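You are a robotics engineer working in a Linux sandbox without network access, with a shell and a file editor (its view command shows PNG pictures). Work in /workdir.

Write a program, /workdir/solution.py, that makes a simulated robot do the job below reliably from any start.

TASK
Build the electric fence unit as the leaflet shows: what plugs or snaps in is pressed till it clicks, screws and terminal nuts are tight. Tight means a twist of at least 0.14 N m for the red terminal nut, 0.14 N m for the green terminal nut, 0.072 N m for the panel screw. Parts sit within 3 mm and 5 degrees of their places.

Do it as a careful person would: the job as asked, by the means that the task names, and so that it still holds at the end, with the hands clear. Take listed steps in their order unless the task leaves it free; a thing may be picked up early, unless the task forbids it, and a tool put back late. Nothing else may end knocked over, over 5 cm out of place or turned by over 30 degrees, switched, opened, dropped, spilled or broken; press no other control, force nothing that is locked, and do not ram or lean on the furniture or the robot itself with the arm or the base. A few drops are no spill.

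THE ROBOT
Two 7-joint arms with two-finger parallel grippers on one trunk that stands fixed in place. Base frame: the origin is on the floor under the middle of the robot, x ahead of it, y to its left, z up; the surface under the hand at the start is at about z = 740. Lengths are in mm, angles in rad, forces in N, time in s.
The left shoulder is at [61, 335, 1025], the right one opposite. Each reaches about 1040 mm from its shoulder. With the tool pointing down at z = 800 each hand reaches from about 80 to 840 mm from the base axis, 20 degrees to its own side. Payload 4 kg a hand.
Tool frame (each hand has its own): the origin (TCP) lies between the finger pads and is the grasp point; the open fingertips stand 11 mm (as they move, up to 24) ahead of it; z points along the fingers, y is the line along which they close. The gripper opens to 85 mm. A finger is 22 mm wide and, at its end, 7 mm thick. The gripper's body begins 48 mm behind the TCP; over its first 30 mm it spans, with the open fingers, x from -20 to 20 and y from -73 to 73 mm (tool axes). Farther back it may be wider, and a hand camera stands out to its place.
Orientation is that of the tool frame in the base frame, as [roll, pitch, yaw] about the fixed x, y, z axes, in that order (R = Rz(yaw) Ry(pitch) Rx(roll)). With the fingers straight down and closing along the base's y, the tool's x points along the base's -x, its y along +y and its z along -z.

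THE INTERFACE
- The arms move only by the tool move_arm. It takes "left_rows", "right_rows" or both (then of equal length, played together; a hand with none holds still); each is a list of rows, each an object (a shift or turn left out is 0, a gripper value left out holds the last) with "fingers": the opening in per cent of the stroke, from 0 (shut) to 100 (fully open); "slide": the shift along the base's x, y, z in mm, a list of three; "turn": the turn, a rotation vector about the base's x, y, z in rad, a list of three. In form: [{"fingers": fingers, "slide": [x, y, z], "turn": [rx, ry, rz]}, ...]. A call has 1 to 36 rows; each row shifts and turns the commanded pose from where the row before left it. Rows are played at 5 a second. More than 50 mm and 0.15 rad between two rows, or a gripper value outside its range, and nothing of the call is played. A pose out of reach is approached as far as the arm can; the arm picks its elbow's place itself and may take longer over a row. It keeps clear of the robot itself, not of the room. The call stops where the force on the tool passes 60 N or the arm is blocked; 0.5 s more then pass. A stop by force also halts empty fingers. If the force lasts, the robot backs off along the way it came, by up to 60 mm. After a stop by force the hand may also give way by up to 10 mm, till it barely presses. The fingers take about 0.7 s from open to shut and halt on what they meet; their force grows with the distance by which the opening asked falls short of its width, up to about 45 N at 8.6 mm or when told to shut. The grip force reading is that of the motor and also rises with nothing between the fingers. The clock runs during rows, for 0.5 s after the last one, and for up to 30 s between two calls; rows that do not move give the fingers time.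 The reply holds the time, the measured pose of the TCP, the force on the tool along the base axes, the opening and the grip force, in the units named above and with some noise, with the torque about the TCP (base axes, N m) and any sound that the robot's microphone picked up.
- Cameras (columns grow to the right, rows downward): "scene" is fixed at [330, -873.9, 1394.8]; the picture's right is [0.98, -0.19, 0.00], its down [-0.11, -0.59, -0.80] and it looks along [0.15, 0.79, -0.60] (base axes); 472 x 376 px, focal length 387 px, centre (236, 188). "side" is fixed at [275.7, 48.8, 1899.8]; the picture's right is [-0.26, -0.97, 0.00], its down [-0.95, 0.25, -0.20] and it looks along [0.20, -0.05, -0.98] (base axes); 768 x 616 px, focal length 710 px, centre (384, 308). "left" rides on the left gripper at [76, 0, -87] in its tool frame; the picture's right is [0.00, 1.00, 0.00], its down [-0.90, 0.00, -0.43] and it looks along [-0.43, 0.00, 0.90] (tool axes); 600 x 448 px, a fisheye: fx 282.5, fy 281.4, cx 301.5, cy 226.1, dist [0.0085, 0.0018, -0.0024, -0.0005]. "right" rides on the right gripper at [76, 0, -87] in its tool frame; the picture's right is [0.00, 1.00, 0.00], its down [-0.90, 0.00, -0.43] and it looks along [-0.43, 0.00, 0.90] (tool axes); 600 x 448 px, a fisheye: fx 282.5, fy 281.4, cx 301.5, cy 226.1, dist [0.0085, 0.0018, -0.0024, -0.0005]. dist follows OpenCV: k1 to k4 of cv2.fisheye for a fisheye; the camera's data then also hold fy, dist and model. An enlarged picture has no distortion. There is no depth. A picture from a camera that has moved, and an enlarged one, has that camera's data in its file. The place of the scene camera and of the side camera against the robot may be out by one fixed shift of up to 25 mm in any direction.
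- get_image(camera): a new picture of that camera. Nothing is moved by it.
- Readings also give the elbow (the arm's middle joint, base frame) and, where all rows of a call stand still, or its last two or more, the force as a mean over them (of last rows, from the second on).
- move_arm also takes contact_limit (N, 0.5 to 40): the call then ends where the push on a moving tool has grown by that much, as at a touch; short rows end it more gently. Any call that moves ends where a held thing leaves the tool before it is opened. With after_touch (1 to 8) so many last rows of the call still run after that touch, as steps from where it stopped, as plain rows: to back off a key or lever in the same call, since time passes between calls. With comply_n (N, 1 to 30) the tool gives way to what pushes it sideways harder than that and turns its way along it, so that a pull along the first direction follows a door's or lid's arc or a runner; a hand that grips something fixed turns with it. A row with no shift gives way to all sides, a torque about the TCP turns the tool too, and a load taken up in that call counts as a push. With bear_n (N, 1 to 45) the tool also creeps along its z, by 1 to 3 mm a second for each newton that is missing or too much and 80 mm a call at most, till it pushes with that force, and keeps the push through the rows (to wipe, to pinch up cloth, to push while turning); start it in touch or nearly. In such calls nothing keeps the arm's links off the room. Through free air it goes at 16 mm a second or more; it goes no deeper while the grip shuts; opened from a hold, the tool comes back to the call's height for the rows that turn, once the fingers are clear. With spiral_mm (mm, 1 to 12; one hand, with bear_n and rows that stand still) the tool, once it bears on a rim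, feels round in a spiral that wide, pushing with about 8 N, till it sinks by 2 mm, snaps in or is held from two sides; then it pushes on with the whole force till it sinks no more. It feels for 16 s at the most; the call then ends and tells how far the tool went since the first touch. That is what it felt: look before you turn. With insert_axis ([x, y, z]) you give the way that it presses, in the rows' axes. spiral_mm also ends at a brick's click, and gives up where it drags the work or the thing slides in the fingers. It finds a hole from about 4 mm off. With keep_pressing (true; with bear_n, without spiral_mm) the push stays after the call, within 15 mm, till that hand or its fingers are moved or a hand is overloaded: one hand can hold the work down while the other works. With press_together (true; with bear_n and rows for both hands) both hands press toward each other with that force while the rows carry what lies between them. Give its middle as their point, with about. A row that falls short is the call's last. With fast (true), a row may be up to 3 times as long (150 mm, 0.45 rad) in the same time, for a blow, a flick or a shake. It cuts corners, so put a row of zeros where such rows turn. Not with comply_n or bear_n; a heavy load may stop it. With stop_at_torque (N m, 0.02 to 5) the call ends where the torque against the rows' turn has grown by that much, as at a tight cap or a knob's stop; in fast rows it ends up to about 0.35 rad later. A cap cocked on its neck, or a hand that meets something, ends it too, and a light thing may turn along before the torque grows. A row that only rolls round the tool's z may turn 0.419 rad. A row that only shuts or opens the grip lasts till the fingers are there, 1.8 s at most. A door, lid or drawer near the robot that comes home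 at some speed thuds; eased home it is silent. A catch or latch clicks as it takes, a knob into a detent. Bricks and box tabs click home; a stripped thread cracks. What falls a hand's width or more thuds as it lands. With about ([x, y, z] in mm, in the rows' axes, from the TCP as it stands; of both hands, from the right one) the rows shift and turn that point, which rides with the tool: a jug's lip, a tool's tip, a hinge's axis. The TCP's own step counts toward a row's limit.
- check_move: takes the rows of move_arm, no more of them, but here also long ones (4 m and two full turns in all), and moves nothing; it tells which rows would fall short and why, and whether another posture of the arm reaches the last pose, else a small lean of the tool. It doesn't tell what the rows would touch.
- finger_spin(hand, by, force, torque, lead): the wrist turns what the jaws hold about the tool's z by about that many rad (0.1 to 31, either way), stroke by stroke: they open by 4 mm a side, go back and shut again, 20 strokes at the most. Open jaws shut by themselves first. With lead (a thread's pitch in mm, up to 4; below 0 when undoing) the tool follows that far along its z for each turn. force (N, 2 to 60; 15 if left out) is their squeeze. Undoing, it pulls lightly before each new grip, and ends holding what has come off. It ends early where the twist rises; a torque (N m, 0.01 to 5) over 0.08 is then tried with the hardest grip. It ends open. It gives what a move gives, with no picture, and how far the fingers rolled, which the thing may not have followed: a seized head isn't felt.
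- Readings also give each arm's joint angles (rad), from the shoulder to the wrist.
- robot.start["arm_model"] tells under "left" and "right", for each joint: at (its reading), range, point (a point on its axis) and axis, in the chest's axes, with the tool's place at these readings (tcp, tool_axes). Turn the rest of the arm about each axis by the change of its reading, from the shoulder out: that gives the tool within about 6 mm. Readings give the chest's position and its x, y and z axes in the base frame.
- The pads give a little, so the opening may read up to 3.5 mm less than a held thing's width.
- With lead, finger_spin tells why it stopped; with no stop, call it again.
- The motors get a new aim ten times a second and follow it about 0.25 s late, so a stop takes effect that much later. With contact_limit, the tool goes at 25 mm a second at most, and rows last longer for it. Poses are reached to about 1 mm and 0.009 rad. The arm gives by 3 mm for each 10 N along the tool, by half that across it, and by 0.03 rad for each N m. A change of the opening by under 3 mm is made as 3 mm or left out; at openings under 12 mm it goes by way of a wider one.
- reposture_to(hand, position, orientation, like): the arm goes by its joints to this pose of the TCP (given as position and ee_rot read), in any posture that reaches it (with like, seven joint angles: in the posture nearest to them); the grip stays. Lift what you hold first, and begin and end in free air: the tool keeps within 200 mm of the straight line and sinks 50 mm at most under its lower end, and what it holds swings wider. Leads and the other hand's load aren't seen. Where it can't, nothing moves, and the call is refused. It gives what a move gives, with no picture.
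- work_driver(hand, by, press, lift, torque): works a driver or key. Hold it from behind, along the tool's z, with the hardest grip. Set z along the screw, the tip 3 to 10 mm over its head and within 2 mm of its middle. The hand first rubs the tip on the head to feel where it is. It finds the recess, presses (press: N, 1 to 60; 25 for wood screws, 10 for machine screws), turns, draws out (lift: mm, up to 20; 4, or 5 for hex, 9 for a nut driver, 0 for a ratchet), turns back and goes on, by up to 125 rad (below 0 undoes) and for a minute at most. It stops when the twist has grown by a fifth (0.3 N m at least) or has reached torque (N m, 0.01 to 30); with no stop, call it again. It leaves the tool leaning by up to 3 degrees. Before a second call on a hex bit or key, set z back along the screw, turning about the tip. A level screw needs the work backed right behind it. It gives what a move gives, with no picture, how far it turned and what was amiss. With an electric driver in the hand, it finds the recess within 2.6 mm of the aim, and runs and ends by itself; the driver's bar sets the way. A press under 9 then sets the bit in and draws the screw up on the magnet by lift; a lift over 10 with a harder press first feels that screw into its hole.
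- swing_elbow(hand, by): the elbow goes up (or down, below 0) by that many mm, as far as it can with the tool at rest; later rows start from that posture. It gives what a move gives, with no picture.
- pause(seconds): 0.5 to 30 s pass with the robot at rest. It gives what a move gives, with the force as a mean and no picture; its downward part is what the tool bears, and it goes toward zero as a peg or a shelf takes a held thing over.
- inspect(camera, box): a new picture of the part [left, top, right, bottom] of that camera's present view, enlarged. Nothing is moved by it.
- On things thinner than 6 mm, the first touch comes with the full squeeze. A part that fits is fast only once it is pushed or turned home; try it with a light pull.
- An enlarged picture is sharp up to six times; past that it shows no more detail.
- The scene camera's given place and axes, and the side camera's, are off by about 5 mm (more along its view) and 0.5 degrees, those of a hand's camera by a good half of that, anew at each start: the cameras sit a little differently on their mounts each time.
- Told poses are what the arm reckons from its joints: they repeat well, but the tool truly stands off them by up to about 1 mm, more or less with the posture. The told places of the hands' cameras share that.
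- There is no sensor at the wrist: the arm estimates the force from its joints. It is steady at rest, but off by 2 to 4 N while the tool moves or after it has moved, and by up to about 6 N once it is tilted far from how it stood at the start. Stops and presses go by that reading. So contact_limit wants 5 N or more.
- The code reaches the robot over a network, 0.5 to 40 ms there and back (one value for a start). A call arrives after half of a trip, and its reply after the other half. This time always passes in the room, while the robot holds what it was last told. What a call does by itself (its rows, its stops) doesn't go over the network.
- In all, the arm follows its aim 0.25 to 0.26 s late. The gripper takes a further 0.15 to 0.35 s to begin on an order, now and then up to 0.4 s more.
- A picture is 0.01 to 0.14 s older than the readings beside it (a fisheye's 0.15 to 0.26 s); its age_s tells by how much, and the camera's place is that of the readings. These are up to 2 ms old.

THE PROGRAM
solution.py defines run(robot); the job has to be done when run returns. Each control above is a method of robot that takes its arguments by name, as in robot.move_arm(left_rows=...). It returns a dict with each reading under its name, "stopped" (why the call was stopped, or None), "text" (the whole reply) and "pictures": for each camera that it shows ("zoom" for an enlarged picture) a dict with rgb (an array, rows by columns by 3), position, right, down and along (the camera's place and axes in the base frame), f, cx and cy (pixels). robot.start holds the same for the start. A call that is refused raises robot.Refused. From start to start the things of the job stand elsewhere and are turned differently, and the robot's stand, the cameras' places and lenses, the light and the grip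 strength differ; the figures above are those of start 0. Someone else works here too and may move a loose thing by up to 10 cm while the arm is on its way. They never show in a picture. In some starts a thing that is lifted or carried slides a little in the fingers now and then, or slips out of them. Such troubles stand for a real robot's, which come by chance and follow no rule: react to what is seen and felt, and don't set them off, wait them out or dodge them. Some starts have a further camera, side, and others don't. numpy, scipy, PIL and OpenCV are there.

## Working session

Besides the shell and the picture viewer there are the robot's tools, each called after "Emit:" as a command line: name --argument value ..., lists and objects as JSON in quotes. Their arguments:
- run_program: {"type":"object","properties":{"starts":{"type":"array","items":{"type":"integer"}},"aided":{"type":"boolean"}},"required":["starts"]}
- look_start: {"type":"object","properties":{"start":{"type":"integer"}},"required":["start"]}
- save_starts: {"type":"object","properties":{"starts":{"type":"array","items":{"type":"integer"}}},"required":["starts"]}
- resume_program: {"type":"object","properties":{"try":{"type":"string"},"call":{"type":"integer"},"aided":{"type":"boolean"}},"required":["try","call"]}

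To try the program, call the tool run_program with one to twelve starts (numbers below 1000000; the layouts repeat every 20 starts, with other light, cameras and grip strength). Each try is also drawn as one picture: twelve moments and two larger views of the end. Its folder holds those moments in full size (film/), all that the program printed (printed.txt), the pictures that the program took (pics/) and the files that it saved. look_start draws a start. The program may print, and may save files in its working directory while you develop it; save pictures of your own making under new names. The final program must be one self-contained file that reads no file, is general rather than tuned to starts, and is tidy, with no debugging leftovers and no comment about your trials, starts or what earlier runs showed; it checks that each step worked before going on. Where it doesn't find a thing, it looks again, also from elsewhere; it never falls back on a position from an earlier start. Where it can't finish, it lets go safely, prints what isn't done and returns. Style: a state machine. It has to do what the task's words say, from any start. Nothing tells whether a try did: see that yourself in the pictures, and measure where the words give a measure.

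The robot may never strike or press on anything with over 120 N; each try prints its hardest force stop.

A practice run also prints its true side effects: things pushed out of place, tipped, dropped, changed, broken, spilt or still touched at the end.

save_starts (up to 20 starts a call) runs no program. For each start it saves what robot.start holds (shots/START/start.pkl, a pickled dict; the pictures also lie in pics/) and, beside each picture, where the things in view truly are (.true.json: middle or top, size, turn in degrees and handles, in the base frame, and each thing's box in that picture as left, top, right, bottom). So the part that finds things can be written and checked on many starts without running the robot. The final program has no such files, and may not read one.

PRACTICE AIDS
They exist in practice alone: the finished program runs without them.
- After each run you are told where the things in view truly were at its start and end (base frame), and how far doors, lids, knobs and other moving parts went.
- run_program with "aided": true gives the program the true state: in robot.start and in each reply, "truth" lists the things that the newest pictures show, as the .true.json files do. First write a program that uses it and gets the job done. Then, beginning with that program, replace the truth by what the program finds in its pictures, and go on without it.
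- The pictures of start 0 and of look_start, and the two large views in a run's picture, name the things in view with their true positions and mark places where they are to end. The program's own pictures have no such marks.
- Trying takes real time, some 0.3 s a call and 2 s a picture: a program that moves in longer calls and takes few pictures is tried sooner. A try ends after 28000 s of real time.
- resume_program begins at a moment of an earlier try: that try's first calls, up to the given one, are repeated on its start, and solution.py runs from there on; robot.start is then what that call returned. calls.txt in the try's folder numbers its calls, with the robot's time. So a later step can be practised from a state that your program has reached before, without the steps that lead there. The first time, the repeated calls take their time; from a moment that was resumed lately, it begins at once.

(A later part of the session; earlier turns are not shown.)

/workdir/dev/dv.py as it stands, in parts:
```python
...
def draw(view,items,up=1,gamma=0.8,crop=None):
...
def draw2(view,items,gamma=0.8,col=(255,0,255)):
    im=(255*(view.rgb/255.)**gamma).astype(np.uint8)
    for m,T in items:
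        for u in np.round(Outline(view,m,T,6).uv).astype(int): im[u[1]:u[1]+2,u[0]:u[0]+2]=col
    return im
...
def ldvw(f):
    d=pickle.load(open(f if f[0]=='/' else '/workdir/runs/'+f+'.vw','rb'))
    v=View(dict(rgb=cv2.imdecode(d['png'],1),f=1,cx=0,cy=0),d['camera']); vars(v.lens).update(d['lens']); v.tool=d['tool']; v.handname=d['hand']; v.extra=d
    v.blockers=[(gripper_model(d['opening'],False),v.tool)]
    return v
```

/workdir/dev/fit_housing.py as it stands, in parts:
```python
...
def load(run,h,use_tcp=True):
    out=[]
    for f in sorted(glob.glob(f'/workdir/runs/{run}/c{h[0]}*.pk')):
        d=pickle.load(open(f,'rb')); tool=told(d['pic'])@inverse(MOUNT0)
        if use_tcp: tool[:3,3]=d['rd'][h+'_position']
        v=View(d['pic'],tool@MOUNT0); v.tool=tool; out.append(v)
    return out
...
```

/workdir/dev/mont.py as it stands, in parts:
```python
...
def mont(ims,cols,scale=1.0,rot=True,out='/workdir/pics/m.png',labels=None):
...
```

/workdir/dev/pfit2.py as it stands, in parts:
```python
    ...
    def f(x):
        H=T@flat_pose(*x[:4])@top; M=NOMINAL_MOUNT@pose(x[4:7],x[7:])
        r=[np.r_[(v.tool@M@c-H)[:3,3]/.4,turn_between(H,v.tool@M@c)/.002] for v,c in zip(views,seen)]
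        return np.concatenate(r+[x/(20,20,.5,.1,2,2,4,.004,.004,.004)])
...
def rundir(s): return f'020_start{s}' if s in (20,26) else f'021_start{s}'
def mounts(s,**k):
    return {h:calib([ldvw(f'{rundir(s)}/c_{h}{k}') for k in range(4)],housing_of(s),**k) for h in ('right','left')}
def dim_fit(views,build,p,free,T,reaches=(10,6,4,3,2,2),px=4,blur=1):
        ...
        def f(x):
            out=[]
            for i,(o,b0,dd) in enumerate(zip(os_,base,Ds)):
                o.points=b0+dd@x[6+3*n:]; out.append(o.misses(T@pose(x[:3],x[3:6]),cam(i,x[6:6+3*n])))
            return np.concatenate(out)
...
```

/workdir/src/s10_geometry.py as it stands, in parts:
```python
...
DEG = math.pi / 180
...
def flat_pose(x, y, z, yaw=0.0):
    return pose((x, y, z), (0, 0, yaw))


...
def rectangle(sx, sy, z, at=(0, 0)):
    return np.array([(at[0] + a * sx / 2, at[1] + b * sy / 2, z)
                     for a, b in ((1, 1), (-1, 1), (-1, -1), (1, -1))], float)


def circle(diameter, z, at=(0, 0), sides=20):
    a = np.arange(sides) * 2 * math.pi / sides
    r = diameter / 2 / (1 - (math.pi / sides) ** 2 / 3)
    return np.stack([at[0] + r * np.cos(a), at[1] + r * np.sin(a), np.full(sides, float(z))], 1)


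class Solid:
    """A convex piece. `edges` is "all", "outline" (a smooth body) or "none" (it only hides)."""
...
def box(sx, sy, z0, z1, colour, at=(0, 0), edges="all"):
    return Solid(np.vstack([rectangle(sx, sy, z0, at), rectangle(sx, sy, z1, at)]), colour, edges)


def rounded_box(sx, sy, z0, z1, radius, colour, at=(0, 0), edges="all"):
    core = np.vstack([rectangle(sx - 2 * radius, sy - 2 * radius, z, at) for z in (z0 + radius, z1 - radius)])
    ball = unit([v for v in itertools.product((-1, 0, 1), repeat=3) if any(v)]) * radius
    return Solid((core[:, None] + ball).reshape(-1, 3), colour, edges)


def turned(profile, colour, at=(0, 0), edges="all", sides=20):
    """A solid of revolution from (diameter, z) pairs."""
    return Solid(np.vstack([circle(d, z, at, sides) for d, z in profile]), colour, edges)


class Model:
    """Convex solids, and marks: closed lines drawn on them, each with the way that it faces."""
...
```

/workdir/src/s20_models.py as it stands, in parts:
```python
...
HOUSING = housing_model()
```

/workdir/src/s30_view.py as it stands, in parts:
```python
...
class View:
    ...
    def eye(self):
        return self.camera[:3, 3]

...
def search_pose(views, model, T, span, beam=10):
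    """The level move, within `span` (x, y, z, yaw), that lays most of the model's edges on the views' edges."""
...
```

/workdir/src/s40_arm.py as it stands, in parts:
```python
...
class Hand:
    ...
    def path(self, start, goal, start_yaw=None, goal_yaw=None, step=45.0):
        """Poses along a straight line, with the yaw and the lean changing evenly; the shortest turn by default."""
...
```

```bash
cd /workdir; cat > /tmp/b.py <<'EOF'
import sys; sys.path.insert(0,'/workdir/dev')
from pfit2 import *
MM=pickle.load(open('/workdir/dev/mounts.pk','rb'))
def pads(w=42.5,tip=11,hw=11):
    marks=[(np.array([(hw,s*w,tip),(-hw,s*w,tip),(-hw,s*w,tip-37.5),(hw,s*w,tip-37.5)]),np.array([0,-s,0.])) for s in (1,-1)]
    return Model([box(1,1,-61,-60,'x',edges='none')],marks)
ims=[]
for s in (20,21,22,23,27,28):
  for h in ('right','left'):
    v=ldvw(f'{rundir(s)}/s_{h}1'); v.blockers=[]; v.camera=MM[s][h][1]
    im=draw(v,[(pads(),np.eye(4))],2,.6)
    ims.append(np.hstack([im[-130:,200:400],im[-130:,800:1000]]))
mont(ims,4,1,rot=False)
EOF
python3 /tmp/b.py
```

```text
(no output)
```

View /workdir/pics/m.png

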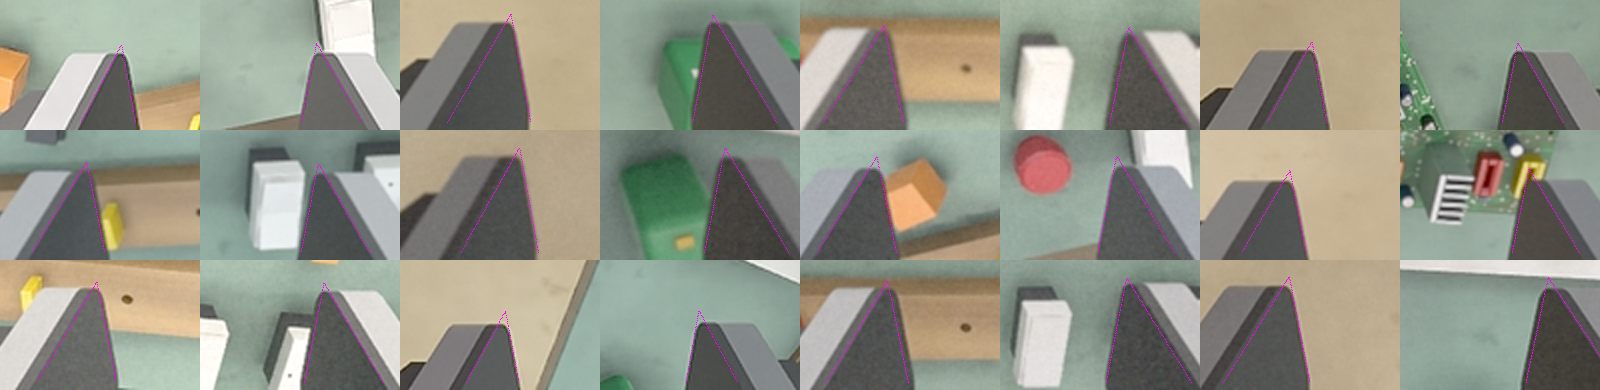

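```bash
cd /workdir; cat > dev/fp2.py <<'EOF'
from pfit2 import *
MM=pickle.load(open('/workdir/dev/mounts.pk','rb'))[20]
def ring(n,z=740):
    vs=[ldvw(f) for f in sorted(glob.glob(f'/workdir/runs/022_start20/{n}[0-9].vw'))]
    for v in vs: v.camera=v.tool@MM[v.handname][1]; v.blockers.append((HOUSING,MM[v.handname][0]))
    e=vs[0].extra; return vs,flat_pose(e['c'][0],e['c'][1],z,e['yaw']*DEG)
def P(f): return lambda p:f(type('P',(),p))
def label(g): return [(np.array([(s*g.sx/2,y,z) for y,z in ((g.lw/2,g.l0),(-g.lw/2,g.l0),(-g.lw/2,g.l1),(g.lw/2,g.l1))]),np.array([s,0,0.])) for s in (1,-1)]
blk=lambda g,ex=[]: Model([rounded_box(g.sx,g.sy,0,g.h,g.r,'c',edges='outline')]+[box(g.tx,g.ty,g.h-1,g.th,'gold',(0,y)) for y in(g.t,-g.t)]+ex,label(g))
def rocker(g):
    hs=[Solid([(x,y,z) for y in (g.w/2,-g.w/2) for x,z in ((0,16),(0,g.zm),(e,16),(e,zz))],'c') for e,zz in ((g.e,g.z1),(-g.e,g.z2))]
    foot=Solid(np.vstack([rectangle(g.bx-2*g.c,g.by-2*g.c,0),rectangle(g.bx,g.by,g.c),rectangle(g.bx,g.by,g.f0)]),'k')
    return Model([foot,rounded_box(g.fx,g.fy,g.f0,g.f1,g.r,'k'),*hs])
def display(g):
    foot=Solid(np.vstack([rectangle(g.bx-2*g.c,g.by-2*g.c,0),rectangle(g.bx,g.by,g.c),rectangle(g.bx,g.by,g.f0)]),'k')
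    return Model([foot,rounded_box(g.fx,g.fy,g.f0,g.f1,g.r,'k'),box(g.wx,g.wy,19,g.wz,'w')])
S={'battery':(P(blk),dict(sx=38,sy=70,h=53,r=4.3,tx=8,ty=5.6,th=54,t=24.2,lw=58,l0=30,l1=43),'sx sy h r tx ty th t lw l0 l1'),
 'cap':(P(blk),dict(sx=30,sy=54,h=47,r=3.3,tx=8,ty=5.6,th=48,t=18,lw=44,l0=27,l1=37),'sx sy h r tx ty th t lw l0 l1'),
 'trafo':(P(lambda g:blk(g,[box(g.bx,g.by,0,g.bh,'k')])),dict(sx=43.5,sy=50,h=51.6,r=2.7,tx=8,ty=5.6,th=53,t=17,bx=44.4,by=18,bh=52.5,lw=41,l0=29,l1=39),'sx sy h r tx ty th t bx by bh lw l0 l1'),
 'relay':(P(lambda g:Model([rounded_box(g.s,g.s,g.z0,29,g.r,'o')])),dict(s=22,z0=7,r=1),'s z0 r'),
 'fuse':(P(lambda g:Model([rounded_box(g.sx,g.sy,g.z0,21,g.r,'o')])),dict(sx=19,sy=5.2,z0=7,r=.8),'sx sy z0 r'),
 'rocker':(P(rocker),dict(w=15.5,e=10.6,zm=21.4,z1=24,z2=22,bx=19.4,by=13.5,c=1.2,f0=13,f1=17.5,fx=24,fy=18,r=.6),'w e zm z1 z2 bx by f0 f1 fx fy r'),
 'display':(P(display),dict(bx=22,by=44,c=1.2,f0=12,f1=20.2,fx=28,fy=50,r=1,wx=19.4,wy=42,wz=20.8),'bx by f0 f1 fx fy r wx wy wz'),
 'siren':(P(lambda g:Model([turned([(g.d0,0),(g.d,g.z1),(g.d,g.z2),(g.d3,g.h)],'k'),turned([(g.g,35),(g.g,g.gz)],'g')],[circle(g.hd,g.gz)])),dict(d0=39,d=42,z1=1.5,z2=33,d3=36,h=36,g=27.7,gz=36.3,hd=8),'d0 d z1 z2 d3 h g hd'),
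 'knob':(P(lambda g:Model([turned([(g.d0,0),(g.d1,g.h)],'k')],[circle(g.c,g.cz)])),dict(d0=22.4,d1=21.7,h=17,c=14,cz=17.3),'d0 d1 h c cz'),
 'nut':(P(lambda g:Model([turned([(g.d0,0),(g.d0,g.z0)],'k'),turned([(g.d0,g.z0),(g.d,g.z1),(g.d,g.z2),(g.d3,22)],'k')])),dict(d0=20,z0=5.5,d=25.6,z1=7.3,z2=20,d3=21.6),'d0 d z1 z2 d3'),
 'lamp':(P(lambda g:Model([turned([(10,0),(g.d0,1.2),(g.d0,11)],'k'),turned([(15,11),(g.d1,12.2),(g.d1,g.z1),(15,15)],'m'),turned([(g.d2,15),(g.d2,g.z2),(g.d3,g.h)],'a')])),dict(d0=12.4,d1=18,z1=13.8,d2=14.5,z2=22,d3=9,h=25),'d0 d1 z1 d2 z2 d3 h'),
 'screw':(P(lambda g:Model([turned([(3.6,0),(g.d0,.7),(g.d0,12)],'m',sides=12),turned([(g.d,12),(g.d,g.z),(g.d2,g.h)],'m',sides=12)])),dict(d0=5,d=8.8,z=15,d2=7.5,h=16),'d0 d z d2 h'),
}
S['rrocker']=S['rocker']
if __name__=='__main__':
    ims=[]
    for n in sys.argv[1:]:
        b,p,free=S[n]; vs,T=ring(n,749 if n=='fuse' else 740)
        print(n,end=' ')
        if 'rocker' in n:
            T=max((search_pose(vs,b(p),T@flat_pose(0,0,0,a),(1.5,1.5,0,.03)) for a in (0,math.pi)),key=lambda r:r[1])[0]
        p,T=dim_fit(vs,b,p,free.split(),T)
        for v in (vs[0],vs[2],vs[-1]): ims.append(cv2.resize(draw2(v,[(b(p),T)]),None,fx=.7,fy=.7,interpolation=cv2.INTER_AREA))
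    mont(ims,3,1)
EOF
cd dev; python3 fp2.py battery cap trafo relay fuse rrocker siren knob nut lamp screw; python3 fp2.py battery rocker display 
```

```text
battery T [439.64 190.69 739.47] -174.68 lean 0.1 mad 0.31 camshift 0.28 sx=38.08 sy=69.78 h=54.24 r=6.40 tx=8.12 ty=5.89 th=55.94 t=22.95 lw=56.09 l0=31.19 l1=42.35
cap T [722.95   8.31 740.  ] 136.58 lean 0.15 mad 0.34 camshift 0.22 sx=30.54 sy=54.28 h=47.86 r=3.80 tx=7.96 ty=5.94 th=49.34 t=17.79 lw=43.25 l0=26.93 l1=37.96
trafo T [ 664.98 -491.08  740.  ] 73.62 lean 0.09 mad 0.43 camshift 0.16 sx=43.90 sy=49.48 h=52.54 r=2.93 tx=7.68 ty=5.90 th=54.45 t=16.48 bx=43.90 by=17.69 bh=53.86 lw=40.15 l0=29.80 l1=40.87
relay T [ 474.56 -224.83  739.55] 55.93 lean 0.75 mad 0.52 camshift 0.19 s=21.99 z0=7.17 r=0.91
fuse T [ 415.29 -275.33  748.44] -0.02 lean 0.27 mad 0.36 camshift 0.17 sx=18.79 sy=5.03 z0=7.12 r=0.80
rrocker T [ 619.49 -423.46  739.97] -78.15 lean 0.07 mad 0.23 camshift 0.45 w=14.44 e=10.53 zm=21.22 z1=23.71 z2=23.71 bx=19.16 by=13.19 f0=12.78 f1=17.34 fx=23.93 fy=17.28 r=0.06
siren T [ 413.22 -490.36  739.5 ] 88.33 lean 0.09 mad 0.55 camshift 0.28 d0=40.26 d=41.71 z1=3.25 z2=32.83 d3=35.48 h=36.01 g=27.70 hd=7.99
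knob T [ 604.65 -322.74  739.77] 89.89 lean 0.21 mad 0.48 camshift 0.2 d0=22.57 d1=21.83 h=16.15 c=13.80 cz=16.75
nut T [ 551.86 -269.21  738.42] 90.14 lean 0.12 mad 0.47 camshift 0.36 d0=18.51 d=25.77 z1=7.94 z2=20.00 d3=21.82
lamp T [ 572.94 -222.68  739.19] 90.34 lean 0.09 mad 0.2 camshift 0.29 d0=11.99 d1=17.85 z1=13.89 d2=14.91 z2=22.10 d3=8.94 h=25.11
screw T [ 513.39 -205.03  739.2 ] 88.09 lean 0.06 mad 0.52 camshift 0.14 d0=4.70 d=8.98 z=14.25 d2=7.22 h=16.06
battery T [439.64 190.69 739.47] -174.68 lean 0.1 mad 0.31 camshift 0.28 sx=38.08 sy=69.78 h=54.24 r=6.40 tx=8.12 ty=5.89 th=55.94 t=22.95 lw=56.09 l0=31.19 l1=42.35
rocker T [ 462.41 -418.79  739.89] 37.64 lean 0.13 mad 0.18 camshift 0.37 w=14.43 e=10.50 zm=21.20 z1=23.69 z2=23.65 bx=19.20 by=13.20 f0=12.61 f1=17.95 fx=23.76 fy=17.55 r=0.13
display T [ 364.47 -282.84  739.69] -168.18 lean 0.26 mad 0.34 camshift 0.56 bx=22.20 by=43.93 f0=12.46 f1=19.90 fx=26.83 fy=48.73 r=-0.24 wx=19.11 wy=41.94 wz=21.11
```

View /workdir/pics/m.png

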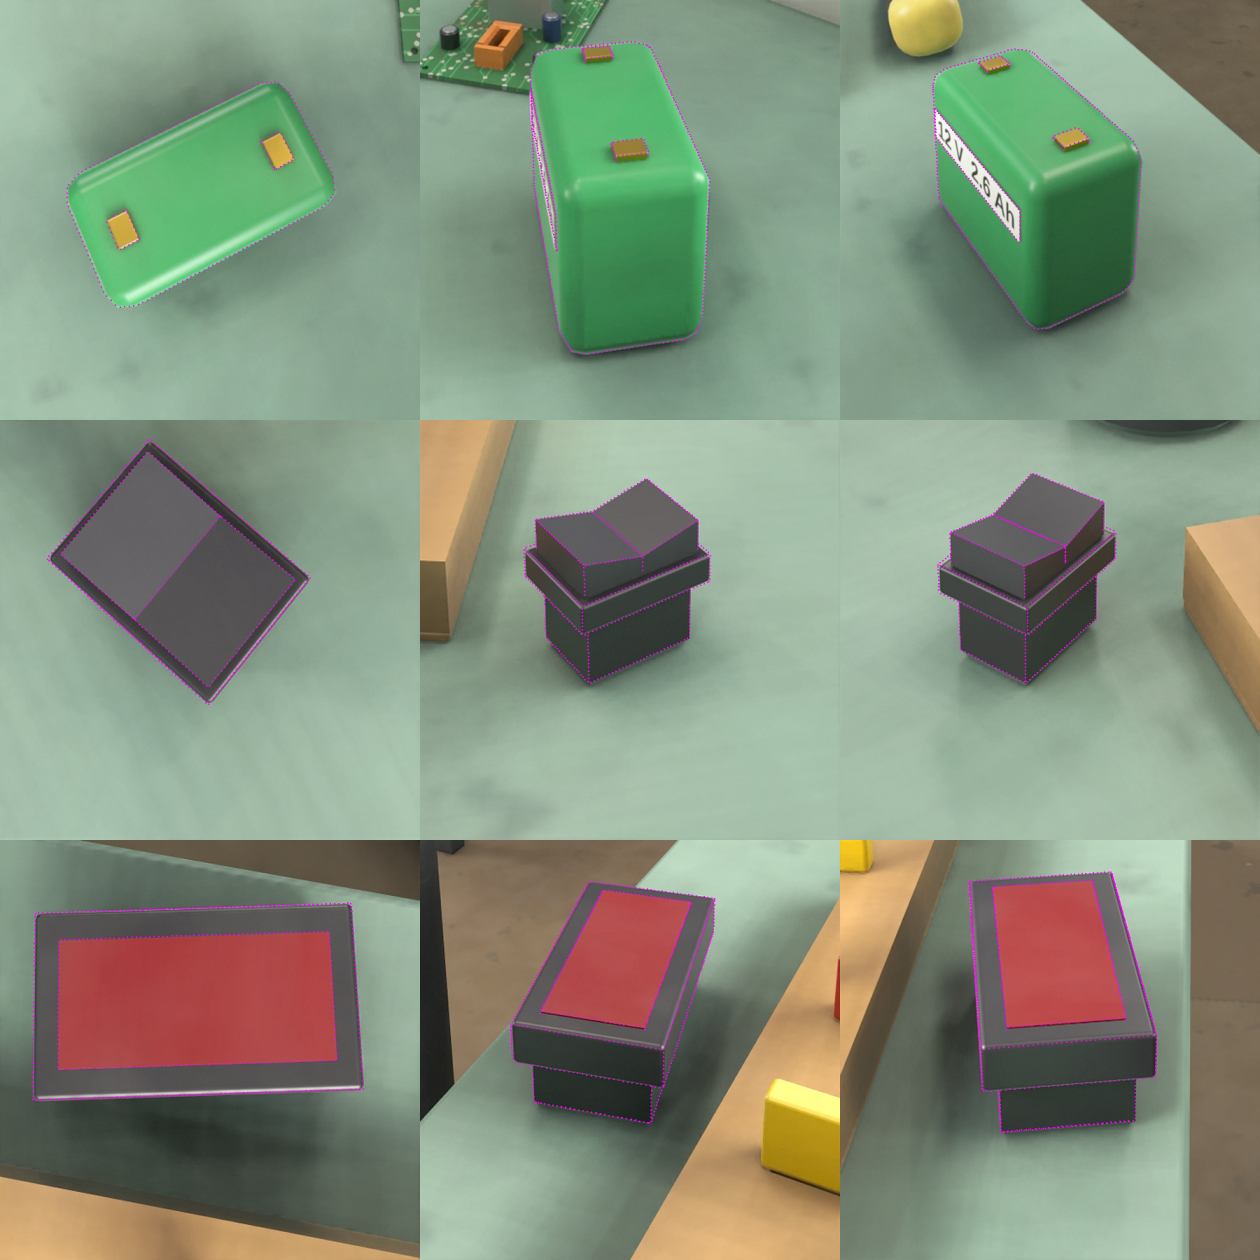

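```bash
cd /workdir/dev; cat > /tmp/b.py <<'EOF'
import sys; sys.path.insert(0,'/workdir/dev')
from fp2 import *
S['display']=(P(lambda g:Model([box(22,44,1,12,'k'),rounded_box(g.fx,g.fy,g.f0,g.f1,g.r,'k',edges='outline'),box(g.wx,g.wy,19,g.wz,'w')])),dict(f0=12,f1=20,fx=28,fy=50,r=1.2,wx=19.1,wy=42,wz=20.8),'fx fy f1 r wx wy wz')
S['nut']=(P(lambda g:Model([turned([(g.d0,0),(g.d0,g.z0)],'k'),turned([(g.d0,g.z0),(g.d,g.z1),(g.d,g.z2),(g.d3,21)],'k')])),dict(d0=20,z0=4.5,d=25.6,z1=6.7,z2=19,d3=21.6),'d0 d z1 z2 d3')
def board(g):
    s=[box(g.sx,g.sy,0,g.t,'b'),box(g.hx,g.hy,2,g.hz,'m',(0,g.h0)),box(g.ox,g.oy,2,g.z,'o',(0,g.o)),box(g.rx,g.ry,2,g.z,'r',(0,g.r)),box(g.rx,g.ry,2,g.z,'y',(0,g.y))]
    s+=[turned([(7.5, 2), (7.5, 13)], "any", at, "none", 8) for at in ((21, 33), (-22, 42), (-17, 17), (19, -31))]
    return Model(s,[circle(g.d, 2, (x, y), 10) for x in (g.a, -g.a) for y in (g.b, -g.b)])
S['board']=(P(board),dict(sx=56,sy=110,t=2,hx=28,hy=16,hz=31.8,h0=2.8,ox=12,oy=22,z=10.6,o=33.8,rx=22,ry=11,r=-22,y=-43,d=2.8,a=24,b=51),'sx sy hx hy hz h0 ox oy z o rx ry r y a b')
ims=[]
for n in ('display','nut','knob','lamp','screw','board'):
    b,p,free=S[n]; vs,T=ring(n); print(n,end=' ')
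    p,T=dim_fit(vs,b,p,free.split(),T)
    for v in {'display':[],'board':vs[::2]}.get(n,vs[1:3] if n!='screw' else vs): ims.append(cv2.resize(draw2(v,[(b(p),T)]),None,fx=.6,fy=.6,interpolation=cv2.INTER_AREA))
mont(ims,4,1)
EOF
python3 /tmp/b.py
```

```text
display T [ 364.43 -282.93  739.9 ] -168.15 lean 0.46 mad 0.3 camshift 0.6 fx=27.56 fy=49.66 f1=20.16 r=0.04 wx=19.12 wy=42.02 wz=20.82
nut T [ 551.85 -269.24  739.42] 90.58 lean 0.09 mad 0.47 camshift 0.38 d0=19.73 d=25.77 z1=6.95 z2=19.00 d3=21.82
knob T [ 604.65 -322.74  739.77] 89.89 lean 0.21 mad 0.48 camshift 0.2 d0=22.57 d1=21.83 h=16.15 c=13.80 cz=16.75
lamp T [ 572.94 -222.68  739.19] 90.34 lean 0.09 mad 0.2 camshift 0.29 d0=11.99 d1=17.85 z1=13.89 d2=14.91 z2=22.10 d3=8.94 h=25.11
screw T [ 513.39 -205.03  739.2 ] 88.09 lean 0.06 mad 0.52 camshift 0.14 d0=4.70 d=8.98 z=14.25 d2=7.22 h=16.06
board T [417.83 337.56 740.04] 159.21 lean 0.14 mad 0.33 camshift 0.32 sx=55.93 sy=109.59 hx=27.74 hy=15.78 hz=31.23 h0=2.91 ox=11.92 oy=21.78 z=10.59 o=33.81 rx=21.66 ry=10.96 r=-21.90 y=-42.82 a=23.85 b=50.78
```

View /workdir/pics/m.png

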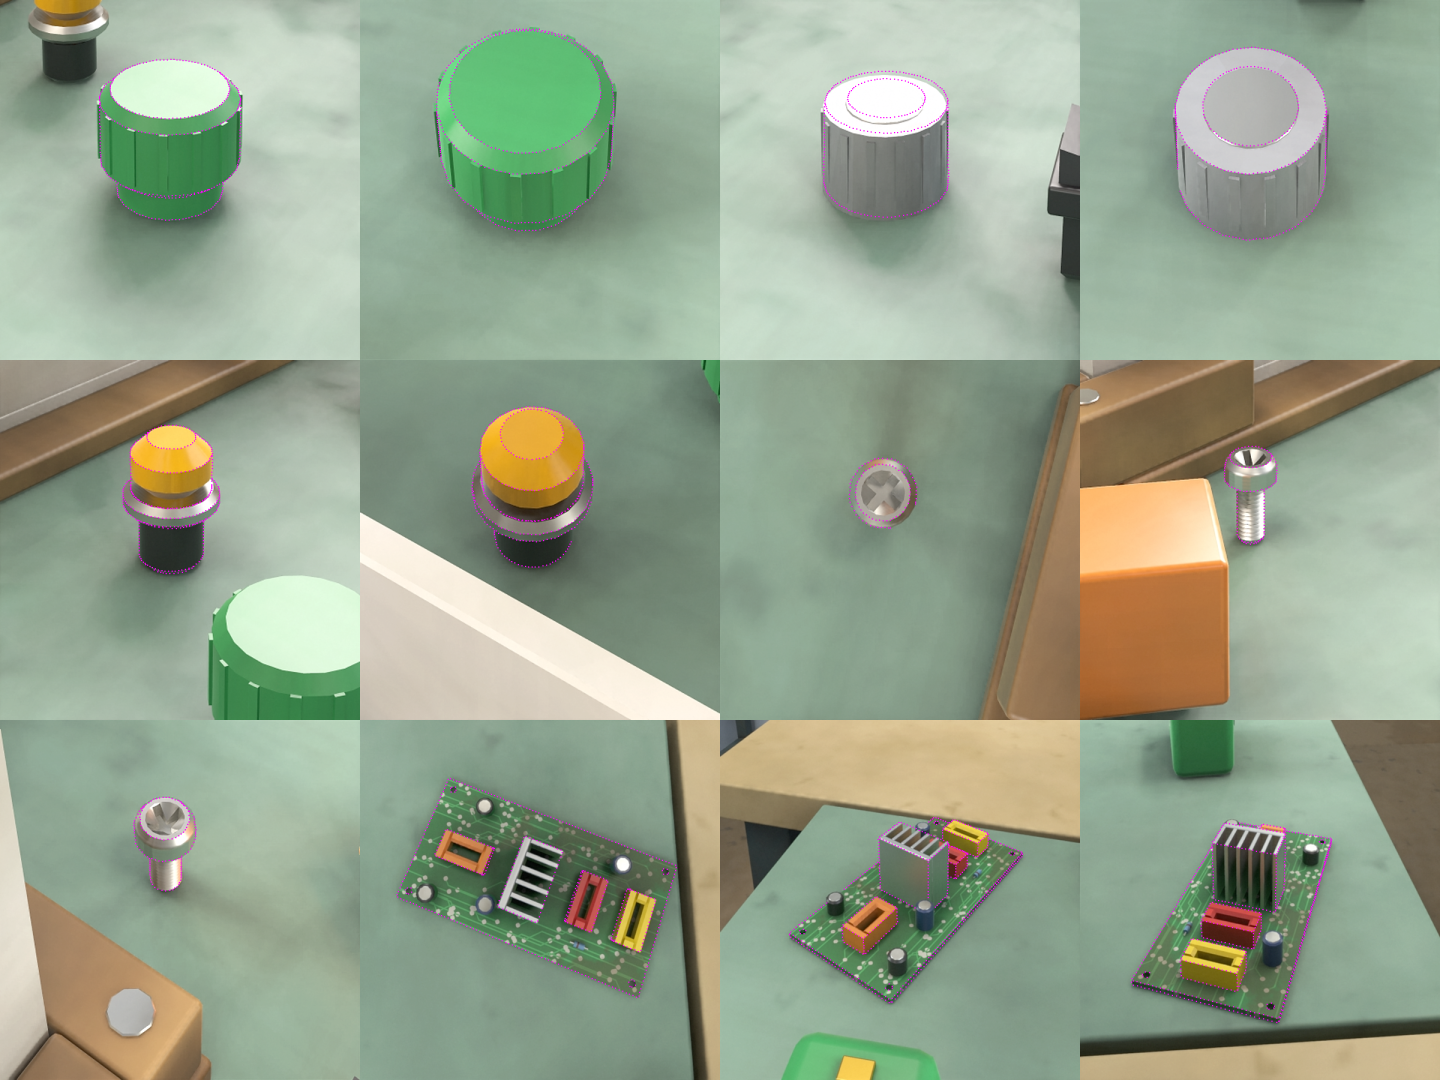

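```bash
cd /workdir/dev; cat > /tmp/b.py <<'EOF'
import sys; sys.path.insert(0,'/workdir/dev')
from pfit2 import *
MM=pickle.load(open('/workdir/dev/mounts.pk','rb'))
def sv(s,n):
    v=ldvw(f'{rundir(s)}/{n}'); v.camera=v.tool@MM[s][v.handname][1]; return v
def fixture():
    s=[box(198,268,0,8,'w')]
    for a in (1,-1):
        for b in (1,-1):
            s+=[box(12,50,8,22,'w',(a*92,b*108)),box(50,12,8,22,'w',(a*73,b*127))]
    s+=[box(170,240,0,83,'w',edges='none'),box(40,200,0,16,'w',(-175,-285))]
    return Model(s)
ims=[]
for s,n in ((26,'s_right4'),(26,'s_right5'),(26,'c_left3'),(26,'s_right7')):
    v=sv(s,n); ims.append(draw(v,[(fixture(),MM[s][v.handname][0])],1.5,.7))
mont(ims,2,1)
EOF
python3 /tmp/b.py
```

```text
(no output)
```

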